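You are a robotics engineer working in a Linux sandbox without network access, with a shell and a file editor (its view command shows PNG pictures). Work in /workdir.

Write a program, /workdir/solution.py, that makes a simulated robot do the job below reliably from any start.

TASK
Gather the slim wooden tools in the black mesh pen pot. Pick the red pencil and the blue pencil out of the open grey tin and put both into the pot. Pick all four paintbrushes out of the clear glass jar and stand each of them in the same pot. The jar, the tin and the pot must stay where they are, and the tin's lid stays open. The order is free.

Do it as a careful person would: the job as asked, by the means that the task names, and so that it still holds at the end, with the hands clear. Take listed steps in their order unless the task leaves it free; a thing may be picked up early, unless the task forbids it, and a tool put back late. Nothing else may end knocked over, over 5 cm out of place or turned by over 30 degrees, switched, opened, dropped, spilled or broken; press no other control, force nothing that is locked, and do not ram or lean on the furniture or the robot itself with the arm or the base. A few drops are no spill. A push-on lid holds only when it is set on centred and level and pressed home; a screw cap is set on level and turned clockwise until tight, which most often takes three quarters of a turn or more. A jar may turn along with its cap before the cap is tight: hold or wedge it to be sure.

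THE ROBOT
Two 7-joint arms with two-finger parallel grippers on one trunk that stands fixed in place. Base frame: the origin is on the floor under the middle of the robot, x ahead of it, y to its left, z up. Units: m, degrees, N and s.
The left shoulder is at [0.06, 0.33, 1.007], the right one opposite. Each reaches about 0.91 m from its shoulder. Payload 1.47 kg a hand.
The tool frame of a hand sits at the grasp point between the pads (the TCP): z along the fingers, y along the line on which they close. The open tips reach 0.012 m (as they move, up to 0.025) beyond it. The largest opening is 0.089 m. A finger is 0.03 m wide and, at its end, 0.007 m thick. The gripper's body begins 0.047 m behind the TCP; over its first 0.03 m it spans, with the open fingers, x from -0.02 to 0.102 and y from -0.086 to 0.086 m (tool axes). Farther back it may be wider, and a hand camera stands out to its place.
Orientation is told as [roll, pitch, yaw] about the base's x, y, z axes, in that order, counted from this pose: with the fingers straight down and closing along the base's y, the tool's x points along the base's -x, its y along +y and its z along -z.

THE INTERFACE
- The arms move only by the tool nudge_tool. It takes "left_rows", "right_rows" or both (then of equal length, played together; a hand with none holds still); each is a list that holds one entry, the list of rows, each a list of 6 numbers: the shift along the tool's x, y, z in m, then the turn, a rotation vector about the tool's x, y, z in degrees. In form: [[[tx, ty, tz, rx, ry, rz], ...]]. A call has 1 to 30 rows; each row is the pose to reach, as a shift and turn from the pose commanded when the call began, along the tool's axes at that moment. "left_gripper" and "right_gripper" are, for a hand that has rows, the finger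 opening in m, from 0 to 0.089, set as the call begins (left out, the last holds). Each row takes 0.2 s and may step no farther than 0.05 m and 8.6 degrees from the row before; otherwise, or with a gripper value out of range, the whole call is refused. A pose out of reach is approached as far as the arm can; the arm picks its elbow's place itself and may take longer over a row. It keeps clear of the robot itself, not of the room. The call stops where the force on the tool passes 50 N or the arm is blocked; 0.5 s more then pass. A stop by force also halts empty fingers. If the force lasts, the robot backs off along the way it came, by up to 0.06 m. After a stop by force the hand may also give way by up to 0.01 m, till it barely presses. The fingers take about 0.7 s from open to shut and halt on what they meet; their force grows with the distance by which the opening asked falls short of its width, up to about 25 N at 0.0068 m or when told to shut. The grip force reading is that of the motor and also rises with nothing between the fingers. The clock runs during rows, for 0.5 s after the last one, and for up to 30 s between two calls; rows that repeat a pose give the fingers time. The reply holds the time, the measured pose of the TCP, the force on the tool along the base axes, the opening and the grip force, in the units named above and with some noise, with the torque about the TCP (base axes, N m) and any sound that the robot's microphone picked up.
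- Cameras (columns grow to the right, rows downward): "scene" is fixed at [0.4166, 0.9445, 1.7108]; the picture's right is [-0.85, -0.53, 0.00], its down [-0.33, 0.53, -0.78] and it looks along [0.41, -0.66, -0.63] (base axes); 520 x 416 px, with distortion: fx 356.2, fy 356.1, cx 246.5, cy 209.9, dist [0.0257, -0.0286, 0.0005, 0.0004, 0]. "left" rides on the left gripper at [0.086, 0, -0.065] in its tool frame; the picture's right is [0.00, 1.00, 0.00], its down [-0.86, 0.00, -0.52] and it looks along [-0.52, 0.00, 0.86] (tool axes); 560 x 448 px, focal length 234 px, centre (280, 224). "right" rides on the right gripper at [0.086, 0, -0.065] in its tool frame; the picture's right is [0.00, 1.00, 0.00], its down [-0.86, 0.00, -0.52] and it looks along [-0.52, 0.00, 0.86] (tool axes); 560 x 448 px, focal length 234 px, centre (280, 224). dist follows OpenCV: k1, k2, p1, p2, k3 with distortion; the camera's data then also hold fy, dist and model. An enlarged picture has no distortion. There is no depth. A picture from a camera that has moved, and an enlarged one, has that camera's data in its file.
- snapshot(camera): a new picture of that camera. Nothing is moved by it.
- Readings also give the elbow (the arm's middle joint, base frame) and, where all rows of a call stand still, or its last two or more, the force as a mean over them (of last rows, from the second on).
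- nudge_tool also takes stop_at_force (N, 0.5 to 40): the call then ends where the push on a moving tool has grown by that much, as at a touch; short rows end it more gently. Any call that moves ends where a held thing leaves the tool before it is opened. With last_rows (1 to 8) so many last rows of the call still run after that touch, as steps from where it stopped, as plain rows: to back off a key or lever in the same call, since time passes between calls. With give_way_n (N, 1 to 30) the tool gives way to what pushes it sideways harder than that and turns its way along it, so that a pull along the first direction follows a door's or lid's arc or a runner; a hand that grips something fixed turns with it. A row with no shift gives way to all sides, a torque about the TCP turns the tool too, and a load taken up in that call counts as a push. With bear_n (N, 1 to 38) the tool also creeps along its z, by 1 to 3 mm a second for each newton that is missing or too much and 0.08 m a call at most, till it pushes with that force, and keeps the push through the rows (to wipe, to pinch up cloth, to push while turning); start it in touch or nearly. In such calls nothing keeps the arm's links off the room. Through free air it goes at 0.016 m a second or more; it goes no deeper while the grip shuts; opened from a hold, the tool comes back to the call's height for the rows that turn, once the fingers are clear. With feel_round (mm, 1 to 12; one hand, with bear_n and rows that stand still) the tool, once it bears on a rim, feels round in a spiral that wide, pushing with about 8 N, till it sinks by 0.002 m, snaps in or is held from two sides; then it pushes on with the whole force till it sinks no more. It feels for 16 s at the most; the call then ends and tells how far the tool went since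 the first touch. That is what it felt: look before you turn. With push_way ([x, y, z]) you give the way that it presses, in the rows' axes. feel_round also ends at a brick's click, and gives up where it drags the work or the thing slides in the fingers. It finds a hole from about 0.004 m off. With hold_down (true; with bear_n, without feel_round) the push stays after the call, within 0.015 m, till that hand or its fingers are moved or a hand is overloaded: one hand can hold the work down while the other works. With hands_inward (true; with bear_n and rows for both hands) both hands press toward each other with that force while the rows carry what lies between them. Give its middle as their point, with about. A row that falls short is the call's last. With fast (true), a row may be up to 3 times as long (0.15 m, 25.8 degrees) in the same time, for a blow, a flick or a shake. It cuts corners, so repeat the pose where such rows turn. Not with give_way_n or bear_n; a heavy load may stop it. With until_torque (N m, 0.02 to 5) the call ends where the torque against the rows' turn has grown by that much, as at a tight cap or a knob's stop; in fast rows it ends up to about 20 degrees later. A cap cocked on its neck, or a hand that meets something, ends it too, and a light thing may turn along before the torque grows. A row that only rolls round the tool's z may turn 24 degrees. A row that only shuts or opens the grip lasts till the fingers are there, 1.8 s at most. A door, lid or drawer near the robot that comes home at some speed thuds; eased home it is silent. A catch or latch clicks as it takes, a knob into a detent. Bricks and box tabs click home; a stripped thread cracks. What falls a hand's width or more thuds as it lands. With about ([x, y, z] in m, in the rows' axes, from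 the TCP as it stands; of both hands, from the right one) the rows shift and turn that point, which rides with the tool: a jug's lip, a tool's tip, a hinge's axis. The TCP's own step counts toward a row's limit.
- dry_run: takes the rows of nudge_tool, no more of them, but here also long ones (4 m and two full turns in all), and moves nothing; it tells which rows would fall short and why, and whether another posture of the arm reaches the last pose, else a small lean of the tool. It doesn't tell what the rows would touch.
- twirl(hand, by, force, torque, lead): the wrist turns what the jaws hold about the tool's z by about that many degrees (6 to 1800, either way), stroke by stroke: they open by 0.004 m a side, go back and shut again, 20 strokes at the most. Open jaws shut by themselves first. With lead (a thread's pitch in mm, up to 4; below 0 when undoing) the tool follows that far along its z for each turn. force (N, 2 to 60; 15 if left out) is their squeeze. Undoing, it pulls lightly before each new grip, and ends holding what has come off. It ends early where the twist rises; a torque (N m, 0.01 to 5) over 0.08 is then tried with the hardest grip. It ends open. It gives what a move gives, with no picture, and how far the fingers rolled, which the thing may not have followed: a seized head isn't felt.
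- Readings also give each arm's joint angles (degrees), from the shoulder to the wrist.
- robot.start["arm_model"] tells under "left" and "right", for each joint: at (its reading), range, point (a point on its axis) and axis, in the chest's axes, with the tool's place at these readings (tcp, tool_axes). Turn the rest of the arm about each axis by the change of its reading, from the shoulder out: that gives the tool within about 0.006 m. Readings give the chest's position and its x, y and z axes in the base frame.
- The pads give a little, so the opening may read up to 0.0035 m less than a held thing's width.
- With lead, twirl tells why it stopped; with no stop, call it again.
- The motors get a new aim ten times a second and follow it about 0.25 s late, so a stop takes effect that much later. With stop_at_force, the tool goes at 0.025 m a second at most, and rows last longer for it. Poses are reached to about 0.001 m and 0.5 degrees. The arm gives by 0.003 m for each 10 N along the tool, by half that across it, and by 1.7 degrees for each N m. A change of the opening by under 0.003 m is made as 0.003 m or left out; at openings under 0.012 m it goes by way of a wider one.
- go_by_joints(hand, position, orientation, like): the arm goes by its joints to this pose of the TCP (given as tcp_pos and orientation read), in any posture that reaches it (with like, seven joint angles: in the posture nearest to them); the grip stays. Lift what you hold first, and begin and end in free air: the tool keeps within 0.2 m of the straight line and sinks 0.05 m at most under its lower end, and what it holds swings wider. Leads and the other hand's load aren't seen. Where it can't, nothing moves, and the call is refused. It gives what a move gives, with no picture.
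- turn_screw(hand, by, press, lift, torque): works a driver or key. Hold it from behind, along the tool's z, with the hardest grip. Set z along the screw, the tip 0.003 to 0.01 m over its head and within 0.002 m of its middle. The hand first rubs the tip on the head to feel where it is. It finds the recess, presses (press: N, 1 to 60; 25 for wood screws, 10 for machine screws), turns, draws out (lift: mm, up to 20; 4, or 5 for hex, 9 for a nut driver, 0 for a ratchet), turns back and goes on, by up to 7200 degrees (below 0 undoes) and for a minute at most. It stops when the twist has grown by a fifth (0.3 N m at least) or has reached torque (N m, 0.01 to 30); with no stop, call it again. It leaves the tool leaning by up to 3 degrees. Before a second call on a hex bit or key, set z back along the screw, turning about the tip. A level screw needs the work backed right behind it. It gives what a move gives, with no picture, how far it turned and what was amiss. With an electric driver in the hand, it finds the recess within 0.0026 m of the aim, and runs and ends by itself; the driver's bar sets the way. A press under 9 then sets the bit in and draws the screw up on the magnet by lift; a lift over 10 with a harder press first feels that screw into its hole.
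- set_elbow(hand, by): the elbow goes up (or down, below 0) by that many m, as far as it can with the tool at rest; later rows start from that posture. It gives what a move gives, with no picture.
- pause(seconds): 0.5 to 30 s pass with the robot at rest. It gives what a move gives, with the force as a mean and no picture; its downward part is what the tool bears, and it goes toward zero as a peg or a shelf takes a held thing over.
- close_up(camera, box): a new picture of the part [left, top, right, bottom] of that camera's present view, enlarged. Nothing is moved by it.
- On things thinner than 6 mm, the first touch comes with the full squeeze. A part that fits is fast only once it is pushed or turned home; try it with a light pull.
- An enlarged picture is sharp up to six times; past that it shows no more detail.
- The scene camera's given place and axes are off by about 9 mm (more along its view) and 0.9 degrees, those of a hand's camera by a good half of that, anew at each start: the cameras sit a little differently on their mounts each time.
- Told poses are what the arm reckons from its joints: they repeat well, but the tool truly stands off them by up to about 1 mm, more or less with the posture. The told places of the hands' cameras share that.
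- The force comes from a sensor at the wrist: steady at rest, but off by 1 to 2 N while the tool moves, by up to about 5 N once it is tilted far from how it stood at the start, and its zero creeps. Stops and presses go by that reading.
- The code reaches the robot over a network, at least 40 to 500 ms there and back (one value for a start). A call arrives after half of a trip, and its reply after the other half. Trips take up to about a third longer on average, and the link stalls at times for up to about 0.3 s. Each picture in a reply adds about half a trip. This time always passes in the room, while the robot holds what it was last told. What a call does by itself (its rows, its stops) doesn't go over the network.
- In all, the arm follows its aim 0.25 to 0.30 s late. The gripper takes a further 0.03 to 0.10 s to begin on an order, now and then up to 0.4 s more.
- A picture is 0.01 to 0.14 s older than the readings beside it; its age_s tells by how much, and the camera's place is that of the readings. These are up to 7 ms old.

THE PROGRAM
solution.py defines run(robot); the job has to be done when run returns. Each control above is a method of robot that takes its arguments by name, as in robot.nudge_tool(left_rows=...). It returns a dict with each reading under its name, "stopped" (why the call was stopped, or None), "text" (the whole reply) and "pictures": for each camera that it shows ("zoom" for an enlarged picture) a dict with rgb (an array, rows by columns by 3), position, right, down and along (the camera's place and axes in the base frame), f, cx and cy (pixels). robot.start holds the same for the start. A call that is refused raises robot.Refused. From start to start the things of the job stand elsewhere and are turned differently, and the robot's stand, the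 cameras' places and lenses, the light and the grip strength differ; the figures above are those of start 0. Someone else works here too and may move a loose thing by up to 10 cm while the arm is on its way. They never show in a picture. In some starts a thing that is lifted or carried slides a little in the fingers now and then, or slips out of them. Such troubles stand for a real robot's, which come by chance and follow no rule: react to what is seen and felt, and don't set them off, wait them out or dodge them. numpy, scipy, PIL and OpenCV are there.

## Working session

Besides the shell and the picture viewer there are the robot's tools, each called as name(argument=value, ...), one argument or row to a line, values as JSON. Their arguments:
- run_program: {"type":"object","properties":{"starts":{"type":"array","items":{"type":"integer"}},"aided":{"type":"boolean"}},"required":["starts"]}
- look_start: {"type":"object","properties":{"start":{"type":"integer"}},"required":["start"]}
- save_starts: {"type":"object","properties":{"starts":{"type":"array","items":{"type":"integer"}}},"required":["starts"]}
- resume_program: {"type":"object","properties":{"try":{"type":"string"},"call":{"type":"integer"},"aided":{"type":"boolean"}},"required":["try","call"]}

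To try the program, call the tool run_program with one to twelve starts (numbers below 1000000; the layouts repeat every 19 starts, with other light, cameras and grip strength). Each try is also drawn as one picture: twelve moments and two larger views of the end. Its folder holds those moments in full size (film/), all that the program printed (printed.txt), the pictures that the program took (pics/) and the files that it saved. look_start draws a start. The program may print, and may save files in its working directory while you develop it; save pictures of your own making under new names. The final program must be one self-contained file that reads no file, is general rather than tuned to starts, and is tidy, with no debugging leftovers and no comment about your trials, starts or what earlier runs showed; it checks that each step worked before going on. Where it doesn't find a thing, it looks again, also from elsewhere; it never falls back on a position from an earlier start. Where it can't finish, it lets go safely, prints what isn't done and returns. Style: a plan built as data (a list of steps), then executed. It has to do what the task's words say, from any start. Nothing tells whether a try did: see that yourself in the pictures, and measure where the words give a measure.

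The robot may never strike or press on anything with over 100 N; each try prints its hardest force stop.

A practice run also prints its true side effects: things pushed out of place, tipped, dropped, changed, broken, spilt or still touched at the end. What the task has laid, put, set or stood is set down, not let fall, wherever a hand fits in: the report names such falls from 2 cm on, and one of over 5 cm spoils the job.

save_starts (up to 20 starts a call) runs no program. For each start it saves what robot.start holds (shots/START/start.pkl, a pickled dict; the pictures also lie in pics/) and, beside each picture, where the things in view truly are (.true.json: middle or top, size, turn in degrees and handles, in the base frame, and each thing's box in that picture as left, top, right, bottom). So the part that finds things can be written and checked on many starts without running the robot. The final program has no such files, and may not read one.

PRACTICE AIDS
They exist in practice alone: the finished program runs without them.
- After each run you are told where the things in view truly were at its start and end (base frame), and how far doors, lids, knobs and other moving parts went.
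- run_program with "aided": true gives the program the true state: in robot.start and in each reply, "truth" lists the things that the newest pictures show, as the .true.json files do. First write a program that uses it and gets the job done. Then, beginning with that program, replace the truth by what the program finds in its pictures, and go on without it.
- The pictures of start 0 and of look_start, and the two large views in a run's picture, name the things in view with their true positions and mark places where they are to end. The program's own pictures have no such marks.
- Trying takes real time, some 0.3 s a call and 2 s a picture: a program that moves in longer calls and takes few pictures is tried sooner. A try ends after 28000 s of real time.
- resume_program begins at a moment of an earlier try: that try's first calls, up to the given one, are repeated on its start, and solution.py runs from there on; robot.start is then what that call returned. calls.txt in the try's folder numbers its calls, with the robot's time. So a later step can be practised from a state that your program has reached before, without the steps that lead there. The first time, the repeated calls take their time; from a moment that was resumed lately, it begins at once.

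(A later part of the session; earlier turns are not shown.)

run_program(
  starts=[203,204,205,206,207,208,209,210,211,212],
)

```text
start 203: the program ran to its end; ended at 752 s after 326 calls; force stops 0; side effects: none; picture: runs/050_start203/film.png
truly, at the start (base frame, m): art brush middle [0.631, -0.28, 0.926], turned -72.0 degrees; pen pot top [0.547, -0.095, 0.804], turned -77.0 degrees; display stand middle [1.253, 0.555, 0.935], turned -90.0 degrees; art brush middle [0.642, -0.274, 0.926], turned -40.0 degrees; art brush middle [0.647, -0.257, 0.926], turned 7.0 degrees; art brush middle [0.64, -0.247, 0.924], turned 4.0 degrees; pencil middle [0.622, 0.22, 0.806], turned -90.0 degrees; pencil middle [0.588, 0.22, 0.806], turned -90.0 degrees; pen pot middle [0.547, -0.095, 0.849], turned -77.0 degrees; cash tin lid middle [0.706, 0.22, 0.924], turned to 105.0 degrees (shut 0.0, open 105.0); cash tin middle [0.622, 0.22, 0.829], turned -90.0 degrees
truly, at the end (base frame, m): art brush middle [0.578, -0.093, 0.897], turned 16.0 degrees; pen pot top [0.547, -0.095, 0.804], turned -77.0 degrees; display stand middle [1.253, 0.555, 0.935], turned -90.0 degrees; art brush middle [0.578, -0.101, 0.9], turned 14.0 degrees; art brush middle [0.569, -0.072, 0.899], turned 20.0 degrees; art brush middle [0.565, -0.067, 0.902], turned 24.0 degrees; pencil middle [0.563, -0.091, 0.876], turned 19.0 degrees; pencil middle [0.56, -0.084, 0.876], turned 19.0 degrees; brush jar middle [0.625, -0.26, 0.875], turned -90.0 degrees; cash tin lid middle [0.706, 0.22, 0.924], turned to 105.0 degrees (shut 0.0, open 105.0)
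truly, parts that move: cash tin lid turns from 0 (shut) to 105 (open) degrees: 105 at the start, 105 to 105 on the way, 105 at the end; tag topper punch lever turns from 0 (shut) to 11 (open) degrees: -0 at the start, -0 to -0 on the way, -0 at the end
Setback in trying to put the first pencil into the pot: the left hand did not get there (stopped in row 18 (left hand): the held thing left the tool; the commanded pose is now the measured one)

start 204: the program ran to its end; ended at 2385 s after 1184 calls; force stops 0; side effects: none; picture: runs/050_start204/film.png
truly, at the start (base frame, m): art brush middle [0.681, -0.18, 0.926], turned -72.0 degrees; pen pot top [0.741, 0.126, 0.804], turned 138.0 degrees; display stand middle [1.309, 0.63, 0.935], turned -86.0 degrees; art brush middle [0.692, -0.174, 0.926], turned -40.0 degrees; art brush middle [0.697, -0.157, 0.926], turned 7.0 degrees; art brush middle [0.69, -0.147, 0.924], turned 4.0 degrees; pencil middle [0.672, 0.32, 0.806], turned -90.0 degrees; pencil middle [0.638, 0.32, 0.806], turned -90.0 degrees
truly, at the end (base frame, m): art brush middle [0.766, 0.108, 0.897], turned -29.0 degrees; pen pot top [0.741, 0.126, 0.804], turned 138.0 degrees; display stand middle [1.309, 0.63, 0.935], turned -86.0 degrees; art brush middle [0.76, 0.102, 0.899], turned -32.0 degrees; art brush middle [0.764, 0.115, 0.9], turned -24.0 degrees; art brush middle [0.767, 0.139, 0.903], turned -11.0 degrees; pencil middle [0.838, 0.179, 0.805], turned -14.0 degrees; pencil middle [0.759, 0.127, 0.876], turned 31.0 degrees; cash tin lid middle [0.756, 0.32, 0.924], turned to 105.0 degrees (shut 0.0, open 105.0)
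truly, parts that move: cash tin lid turns from 0 (shut) to 105 (open) degrees: 105 at the start, 105 to 105 on the way, 105 at the end; tag topper punch lever turns from 0 (shut) to 11 (open) degrees: -0 at the start, -0 to -0 on the way, -0 at the end
s no room to take the blue pencil
Setback in trying to put the second pencil into the pot: there was no room to take the blue pencil
Setback in trying to put the second pencil into the pot: there was no room to take the blue pencil
Setback in trying to put the second pencil into the pot: there was no room to take the blue pencil
Setback in trying to put the second pencil into the pot: there was no room to take the blue pencil
Setback in trying to put the second pencil into the pot: there was no room to take the blue pencil
Setback in trying to put the second pencil into the pot: there was no room to take the blue pencil
Setback in trying to put the second pencil into the pot: there was no room to take the blue pencil
Setback in trying to put the second pencil into the pot: there was no room to take the blue pencil
Setback in trying to see all six tools stand in the pot: there was no room to take the blue pencil
Setback in trying to see all six tools stand in the pot: there was no room to take the blue pencil
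Setback in trying to see all six tools stand in the pot: there was no room to take the blue pencil
Setback in trying to see all six tools stand in the pot: there was no room to take the blue pencil
Setback in trying to see all six tools stand in the pot: there was no room to take the blue pencil
Setback in trying to see all six tools stand in the pot: there was no room to take the blue pencil
Setback in trying to see all six tools stand in the pot: there was no room to take the blue pencil
Setback in trying to see all six tools stand in the pot: there was no room to take the blue pencil
Setback in trying to see all six tools stand in the pot: there was no room to take the blue pencil
Setback in trying to see all six tools stand in the pot: there was no room to take the blue pencil
Setback in trying to see all six tools stand in the pot: there was no room to take the blue pencil
Setback in trying to see all six tools stand in the pot: there was no room to take the blue pencil
Setback in trying to see all six tools stand in the pot: there was no room to take the blue pencil
Setback in trying to see all six tools stand in the pot: there was no room to take the blue pencil
Setback in trying to see all six tools stand in the pot: there was no room to take the blue pencil
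Setback in trying to see all six tools stand in the pot: there was no room to take the blue pencil
Not done: put the second pencil into the pot
Not done: see all six tools stand in the pot

start 205: the program ran to its end; ended at 711 s after 283 calls; force stops 0; side effects: none; picture: runs/050_start205/film.png
truly, at the start (base frame, m): art brush middle [0.631, -0.23, 0.926], turned -72.0 degrees; pen pot top [0.628, 0.108, 0.804], turned 155.0 degrees; display stand middle [1.253, 0.605, 0.935], turned -90.0 degrees; art brush middle [0.642, -0.224, 0.926], turned -40.0 degrees; art brush middle [0.647, -0.207, 0.926], turned 7.0 degrees; art brush middle [0.64, -0.197, 0.924], turned 4.0 degrees; pencil middle [0.622, 0.27, 0.806], turned -90.0 degrees; pencil middle [0.588, 0.27, 0.806], turned -90.0 degrees; pen pot middle [0.628, 0.108, 0.849], turned 155.0 degrees; cash tin lid middle [0.706, 0.27, 0.924], turned to 105.0 degrees (shut 0.0, open 105.0)
truly, at the end (base frame, m): art brush middle [0.654, 0.127, 0.898], turned 15.0 degrees; pen pot top [0.628, 0.108, 0.804], turned 155.0 degrees; display stand middle [1.253, 0.605, 0.935], turned -90.0 degrees; art brush middle [0.658, 0.105, 0.898], turned 12.0 degrees; art brush middle [0.659, 0.095, 0.9], turned 10.0 degrees; art brush middle [0.648, 0.134, 0.901], turned 19.0 degrees; pencil middle [0.645, 0.108, 0.876], turned 15.0 degrees; pencil middle [0.642, 0.116, 0.876], turned 14.0 degrees; cash tin lid middle [0.706, 0.27, 0.924], turned to 105.0 degrees (shut 0.0, open 105.0); brush jar middle [0.625, -0.21, 0.875], turned -90.0 degrees; cash tin middle [0.622, 0.27, 0.829], turned -90.0 degrees
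truly, parts that move: cash tin lid turns from 0 (shut) to 105 (open) degrees: 105 at the start, 105 to 105 on the way, 105 at the end; tag topper punch lever turns from 0 (shut) to 11 (open) degrees: -0 at the start, -0 to -0 on the way, -0 at the end

start 206: the program ran to its end; ended at 745 s after 326 calls; force stops 0; side effects: none; picture: runs/050_start206/film.png
truly, at the start (base frame, m): art brush middle [0.581, -0.18, 0.926], turned -72.0 degrees; pen pot top [0.524, -0.017, 0.804], turned -73.0 degrees; display stand middle [1.167, 0.635, 0.935], turned 89.0 degrees; art brush middle [0.592, -0.174, 0.926], turned -40.0 degrees; art brush middle [0.597, -0.157, 0.926], turned 7.0 degrees; art brush middle [0.59, -0.147, 0.924], turned 4.0 degrees; pencil middle [0.572, 0.32, 0.806], turned -90.0 degrees; pencil middle [0.538, 0.32, 0.806], turned -90.0 degrees; pen pot middle [0.524, -0.017, 0.849], turned -73.0 degrees; brush jar middle [0.575, -0.16, 0.875], turned -90.0 degrees; cash tin lid middle [0.656, 0.32, 0.924], turned to 105.0 degrees (shut 0.0, open 105.0); cash tin middle [0.572, 0.32, 0.829], turned -90.0 degrees
truly, at the end (base frame, m): art brush middle [0.554, -0.014, 0.896], turned 11.0 degrees; pen pot top [0.524, -0.017, 0.804], turned -73.0 degrees; display stand middle [1.167, 0.635, 0.935], turned 89.0 degrees; art brush middle [0.554, -0.022, 0.898], turned 6.0 degrees; art brush middle [0.553, -0.03, 0.9], turned 4.0 degrees; art brush middle [0.547, 0.008, 0.9], turned 14.0 degrees; pencil middle [0.539, -0.01, 0.876], turned 14.0 degrees; pencil middle [0.537, -0.003, 0.877], turned 14.0 degrees; cash tin lid middle [0.656, 0.32, 0.924], turned to 105.0 degrees (shut 0.0, open 105.0); cash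 tin middle [0.572, 0.32, 0.829], turned -90.0 degrees
truly, parts that move: cash tin lid turns from 0 (shut) to 105 (open) degrees: 105 at the start, 105 to 105 on the way, 105 at the end; tag topper punch lever turns from 0 (shut) to 11 (open) degrees: -0 at the start, -0 to -0 on the way, -0 at the end
Setback in trying to put the first pencil into the pot: the left hand did not get there (stopped in row 20 (left hand): the held thing left the tool; the commanded pose is now the measured one)

start 207: the program ran to its end; ended at 768 s after 335 calls; force stops 0; side effects: none; picture: runs/050_start207/film.png
truly, at the start (base frame, m): art brush middle [0.581, -0.23, 0.926], turned -72.0 degrees; pen pot top [0.612, -0.044, 0.804], turned -100.0 degrees; display stand middle [1.203, 0.605, 0.935], turned -90.0 degrees; art brush middle [0.592, -0.224, 0.926], turned -40.0 degrees; art brush middle [0.597, -0.207, 0.926], turned 7.0 degrees; art brush middle [0.59, -0.197, 0.924], turned 4.0 degrees; pencil middle [0.572, 0.27, 0.806], turned -90.0 degrees; pencil middle [0.538, 0.27, 0.806], turned -90.0 degrees; cash tin lid middle [0.656, 0.27, 0.924], turned to 105.0 degrees (shut 0.0, open 105.0); cash tin middle [0.572, 0.27, 0.829], turned -90.0 degrees; pen pot middle [0.612, -0.044, 0.849], turned -100.0 degrees; brush jar middle [0.575, -0.21, 0.875], turned -90.0 degrees
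truly, at the end (base frame, m): art brush middle [0.643, -0.046, 0.897], turned -15.0 degrees; pen pot top [0.612, -0.044, 0.804], turned -100.0 degrees; display stand middle [1.203, 0.605, 0.935], turned -90.0 degrees; art brush middle [0.643, -0.038, 0.898], turned -11.0 degrees; art brush middle [0.641, -0.031, 0.9], turned -5.0 degrees; art brush middle [0.636, -0.067, 0.9], turned -18.0 degrees; pencil middle [0.626, -0.051, 0.876], turned -15.0 degrees; pencil middle [0.625, -0.058, 0.877], turned -15.0 degrees; cash tin lid middle [0.656, 0.27, 0.924], turned to 105.0 degrees (shut 0.0, open 105.0); brush jar middle [0.575, -0.21, 0.875], turned -90.0 degrees; cash tin middle [0.572, 0.27, 0.829], turned -90.0 degrees
truly, parts that move: cash tin lid turns from 0 (shut) to 105 (open) degrees: 105 at the start, 105 to 105 on the way, 105 at the end; tag topper punch lever turns from 0 (shut) to 11 (open) degrees: -0 at the start, -0 to -0 on the way, -0 at the end
Setback in trying to put the first pencil into the pot: the left hand did not get there (stopped in row 8 (left hand): the held thing left the tool; the commanded pose is now the measured one)

start 208: the program ran to its end; ended at 686 s after 283 calls; force stops 0; side effects: none; picture: runs/050_start208/film.png
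truly, at the start (base frame, m): art brush middle [0.631, -0.23, 0.926], turned -72.0 degrees; pen pot top [0.671, 0.062, 0.804], turned 151.0 degrees; display stand middle [1.22, 0.599, 0.935], turned 87.0 degrees; art brush middle [0.642, -0.224, 0.926], turned -40.0 degrees; art brush middle [0.647, -0.207, 0.926], turned 7.0 degrees; art brush middle [0.64, -0.197, 0.924], turned 4.0 degrees; pencil middle [0.622, 0.27, 0.806], turned -90.0 degrees; pencil middle [0.588, 0.27, 0.806], turned -90.0 degrees; brush jar middle [0.625, -0.21, 0.875], turned -90.0 degrees; cash tin lid middle [0.706, 0.27, 0.924], turned to 105.0 degrees (shut 0.0, open 105.0)
truly, at the end (base frame, m): art brush middle [0.7, 0.071, 0.897], turned 26.0 degrees; display stand middle [1.22, 0.599, 0.935], turned 87.0 degrees; art brush middle [0.703, 0.063, 0.899], turned 20.0 degrees; art brush middle [0.703, 0.054, 0.901], turned 21.0 degrees; art brush middle [0.687, 0.092, 0.899], turned 30.0 degrees; pencil middle [0.685, 0.07, 0.876], turned 29.0 degrees; pencil middle [0.681, 0.077, 0.877], turned 28.0 degrees; cash tin lid middle [0.706, 0.27, 0.924], turned to 105.0 degrees (shut 0.0, open 105.0); brush jar middle [0.625, -0.21, 0.875], turned -90.0 degrees; cash tin middle [0.622, 0.27, 0.829], turned -90.0 degrees
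truly, parts that move: cash tin lid turns from 0 (shut) to 105 (open) degrees: 105 at the start, 105 to 105 on the way, 105 at the end; tag topper punch lever turns from 0 (shut) to 11 (open) degrees: -0 at the start, -0 to -0 on the way, -0 at the end

start 209: the program ran to its end; ended at 772 s after 289 calls; force stops 0; side effects: none; picture: runs/050_start209/film.png
truly, at the start (base frame, m): art brush middle [0.681, -0.28, 0.926], turned -72.0 degrees; pen pot top [0.579, -0.202, 0.804], turned 10.0 degrees; display stand middle [1.288, 0.561, 0.935], turned 101.0 degrees; art brush middle [0.692, -0.274, 0.926], turned -40.0 degrees; art brush middle [0.697, -0.257, 0.926], turned 7.0 degrees; art brush middle [0.69, -0.247, 0.924], turned 4.0 degrees; pencil middle [0.672, 0.22, 0.806], turned -90.0 degrees; pencil middle [0.638, 0.22, 0.806], turned -90.0 degrees
truly, at the end (base frame, m): art brush middle [0.608, -0.213, 0.898], turned -5.0 degrees; pen pot top [0.579, -0.202, 0.804], turned 10.0 degrees; display stand middle [1.288, 0.561, 0.935], turned 101.0 degrees; art brush middle [0.608, -0.19, 0.898], turned -2.0 degrees; art brush middle [0.605, -0.183, 0.901], turned 6.0 degrees; art brush middle [0.605, -0.221, 0.901], turned -11.0 degrees; pencil middle [0.595, -0.206, 0.876], turned -1.0 degrees; pencil middle [0.595, -0.198, 0.876], turned -1.0 degrees; pen pot middle [0.579, -0.202, 0.849], turned 10.0 degrees; brush jar middle [0.675, -0.26, 0.875], turned -90.0 degrees
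truly, parts that move: cash tin lid turns from 0 (shut) to 105 (open) degrees: 105 at the start, 105 to 105 on the way, 105 at the end; tag topper punch lever turns from 0 (shut) to 11 (open) degrees: -0 at the start, -0 to -0 on the way, -0 at the end

start 210: the program ran to its end; ended at 711 s after 282 calls; force stops 0; side effects: none; picture: runs/050_start210/film.png
truly, at the start (base frame, m): art brush middle [0.631, -0.23, 0.926], turned -72.0 degrees; pen pot top [0.556, 0.093, 0.804], turned -180.0 degrees; display stand middle [1.253, 0.605, 0.935], turned -90.0 degrees; art brush middle [0.642, -0.224, 0.926], turned -40.0 degrees; art brush middle [0.647, -0.207, 0.926], turned 7.0 degrees; art brush middle [0.64, -0.197, 0.924], turned 4.0 degrees; pencil middle [0.622, 0.27, 0.806], turned -90.0 degrees; pencil middle [0.588, 0.27, 0.806], turned -90.0 degrees; pen pot middle [0.556, 0.093, 0.849], turned -180.0 degrees; cash tin lid middle [0.706, 0.27, 0.924], turned to 105.0 degrees (shut 0.0, open 105.0); brush jar middle [0.625, -0.21, 0.875], turned -90.0 degrees; cash tin middle [0.622, 0.27, 0.829], turned -90.0 degrees
truly, at the end (base frame, m): art brush middle [0.579, 0.115, 0.898], turned 21.0 degrees; pen pot top [0.556, 0.093, 0.804], turned -180.0 degrees; display stand middle [1.253, 0.605, 0.935], turned -90.0 degrees; art brush middle [0.588, 0.093, 0.899], turned 22.0 degrees; art brush middle [0.573, 0.121, 0.901], turned 27.0 degrees; art brush middle [0.589, 0.087, 0.907], turned 34.0 degrees; pencil middle [0.573, 0.094, 0.877], turned 25.0 degrees; pencil middle [0.57, 0.104, 0.876], turned 21.0 degrees; cash tin lid middle [0.706, 0.27, 0.924], turned to 105.0 degrees (shut 0.0, open 105.0); brush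 jar middle [0.625, -0.21, 0.875], turned -90.0 degrees; cash tin middle [0.622, 0.27, 0.829], turned -90.0 degrees
truly, parts that move: cash tin lid turns from 0 (shut) to 105 (open) degrees: 105 at the start, 105 to 105 on the way, 105 at the end; tag topper punch lever turns from 0 (shut) to 11 (open) degrees: -0 at the start, -0 to -0 on the way, -0 at the end

start 211: the program ran to its end; ended at 683 s after 288 calls; force stops 0; side effects: none; picture: runs/050_start211/film.png
truly, at the start (base frame, m): art brush middle [0.631, -0.18, 0.926], turned -72.0 degrees; pen pot top [0.664, 0.021, 0.804], turned 79.0 degrees; display stand middle [1.242, 0.699, 0.935], turned 88.0 degrees; art brush middle [0.642, -0.174, 0.926], turned -40.0 degrees; art brush middle [0.647, -0.157, 0.926], turned 7.0 degrees; art brush middle [0.64, -0.147, 0.924], turned 4.0 degrees; pencil middle [0.622, 0.32, 0.806], turned -90.0 degrees; pencil middle [0.588, 0.32, 0.806], turned -90.0 degrees; brush jar middle [0.625, -0.16, 0.875], turned -90.0 degrees
truly, at the end (base frame, m): art brush middle [0.694, 0.025, 0.897], turned 14.0 degrees; pen pot top [0.664, 0.021, 0.804], turned 79.0 degrees; display stand middle [1.242, 0.699, 0.935], turned 88.0 degrees; art brush middle [0.696, 0.015, 0.9], turned 18.0 degrees; art brush middle [0.691, 0.002, 0.901], turned -2.0 degrees; art brush middle [0.686, 0.046, 0.9], turned 17.0 degrees; pencil middle [0.679, 0.027, 0.876], turned 17.0 degrees; pencil middle [0.677, 0.034, 0.877], turned 16.0 degrees; cash tin lid middle [0.706, 0.32, 0.924], turned to 105.0 degrees (shut 0.0, open 105.0); cash tin middle [0.622, 0.32, 0.829], turned -90.0 degrees
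truly, parts that move: cash tin lid turns from 0 (shut) to 105 (open) degrees: 105 at the start, 105 to 105 on the way, 105 at the end; tag topper punch lever turns from 0 (shut) to 11 (open) degrees: -0 at the start, -0 to -0 on the way, -0 at the end
Setback in trying to put the first pencil into the pot: the blue pencil slipped out

start 212: the program ran to its end; ended at 803 s after 287 calls; force stops 0; side effects: none; picture: runs/050_start212/film.png
truly, at the start (base frame, m): art brush middle [0.681, -0.23, 0.926], turned -72.0 degrees; pen pot top [0.647, 0.079, 0.804], turned 141.0 degrees; display stand middle [1.303, 0.605, 0.935], turned -90.0 degrees; art brush middle [0.692, -0.224, 0.926], turned -40.0 degrees; art brush middle [0.697, -0.207, 0.926], turned 7.0 degrees; art brush middle [0.69, -0.197, 0.924], turned 4.0 degrees; pencil middle [0.672, 0.27, 0.806], turned -90.0 degrees; pencil middle [0.638, 0.27, 0.806], turned -90.0 degrees; pen pot middle [0.647, 0.079, 0.849], turned 141.0 degrees
truly, at the end (base frame, m): art brush middle [0.675, 0.091, 0.897], turned 29.0 degrees; pen pot top [0.647, 0.079, 0.804], turned 141.0 degrees; display stand middle [1.303, 0.605, 0.935], turned -90.0 degrees; art brush middle [0.677, 0.083, 0.899], turned 25.0 degrees; art brush middle [0.68, 0.074, 0.9], turned 25.0 degrees; art brush middle [0.669, 0.057, 0.899], turned -27.0 degrees; pencil middle [0.661, 0.089, 0.877], turned 34.0 degrees; pencil middle [0.655, 0.102, 0.88], turned 20.0 degrees
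truly, parts that move: cash tin lid turns from 0 (shut) to 105 (open) degrees: 105 at the start, 105 to 105 on the way, 105 at the end; tag topper punch lever turns from 0 (shut) to 11 (open) degrees: -0 at the start, -0 to -0 on the way, -0 at the end
```

```bash
cd /workdir; uniq -c runs/050_start204/printed.txt | cut -c1-230; cmp solution.py dev/sol_049_final.py && echo same; python3 - <<'P'
import numpy as np
R={203:((.547,-.095),[(.578,-.093,.897),(.578,-.101,.9),(.569,-.072,.899),(.565,-.067,.902),(.563,-.091,.876),(.56,-.084,.876)]),
204:((.741,.126),[(.766,.108,.897),(.76,.102,.899),(.764,.115,.9),(.767,.139,.903),(.838,.179,.805),(.759,.127,.876)]),
205:((.628,.108),[(.654,.127,.898),(.658,.105,.898),(.659,.095,.9),(.648,.134,.901),(.645,.108,.876),(.642,.116,.876)]),
206:((.524,-.017),[(.554,-.014,.896),(.554,-.022,.898),(.553,-.03,.9),(.547,.008,.9),(.539,-.01,.876),(.537,-.003,.877)]),
207:((.612,-.044),[(.643,-.046,.897),(.643,-.038,.898),(.641,-.031,.9),(.636,-.067,.9),(.626,-.051,.876),(.625,-.058,.877)]),
208:((.671,.062),[(.7,.071,.897),(.703,.063,.899),(.703,.054,.901),(.687,.092,.899),(.685,.07,.876),(.681,.077,.877)]),
209:((.579,-.202),[(.608,-.213,.898),(.608,-.19,.898),(.605,-.183,.901),(.605,-.221,.901),(.595,-.206,.876),(.595,-.198,.876)]),
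210:((.556,.093),[(.579,.115,.898),(.588,.093,.899),(.573,.121,.901),(.589,.087,.907),(.573,.094,.877),(.57,.104,.876)]),
211:((.664,.021),[(.694,.025,.897),(.696,.015,.9),(.691,.002,.901),(.686,.046,.9),(.679,.027,.876),(.677,.034,.877)]),
212:((.647,.079),[(.675,.091,.897),(.677,.083,.899),(.68,.074,.9),(.669,.057,.899),(.661,.089,.877),(.655,.102,.88)])}
for k,(p,t) in R.items():
    t=np.array(t); print(k,'farthest from the pot axis %.0f mm'%(1000*np.linalg.norm(t[:,:2]-p,axis=1).max()),'z',t[:,2].min(),t[:,2].max())
P
```

```text
      1 Setback in trying to put the first pencil into the pot: the left hand did not get there (stopped in row 5 (left hand): the held thing left the tool; the commanded pose is now the measured one)
     16 Setback in trying to put the second pencil into the pot: there was no room to take the blue pencil
     16 Setback in trying to see all six tools stand in the pot: there was no room to take the blue pencil
      1 Not done: put the second pencil into the pot
      1 Not done: see all six tools stand in the pot
same
203 farthest from the pot axis 33 mm z 0.876 0.902
204 farthest from the pot axis 111 mm z 0.805 0.903
205 farthest from the pot axis 34 mm z 0.876 0.901
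206 farthest from the pot axis 34 mm z 0.876 0.9
207 farthest from the pot axis 33 mm z 0.876 0.9
208 farthest from the pot axis 34 mm z 0.876 0.901
209 farthest from the pot axis 32 mm z 0.876 0.901
210 farthest from the pot axis 34 mm z 0.876 0.907
211 farthest from the pot axis 33 mm z 0.876 0.901
212 farthest from the pot axis 33 mm z 0.877 0.9
```

View /workdir/runs/050_start204/film.png

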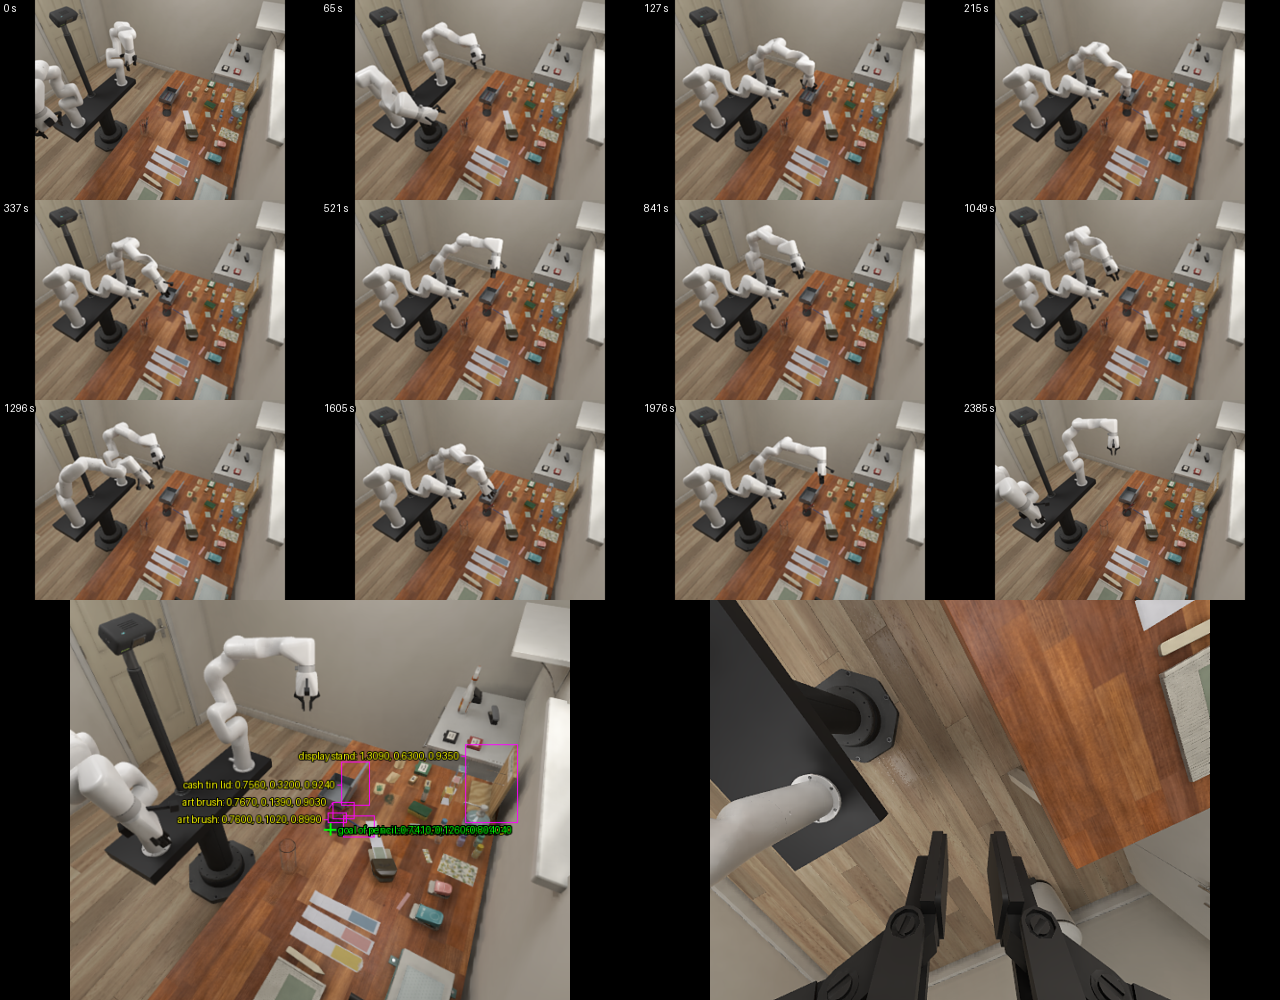

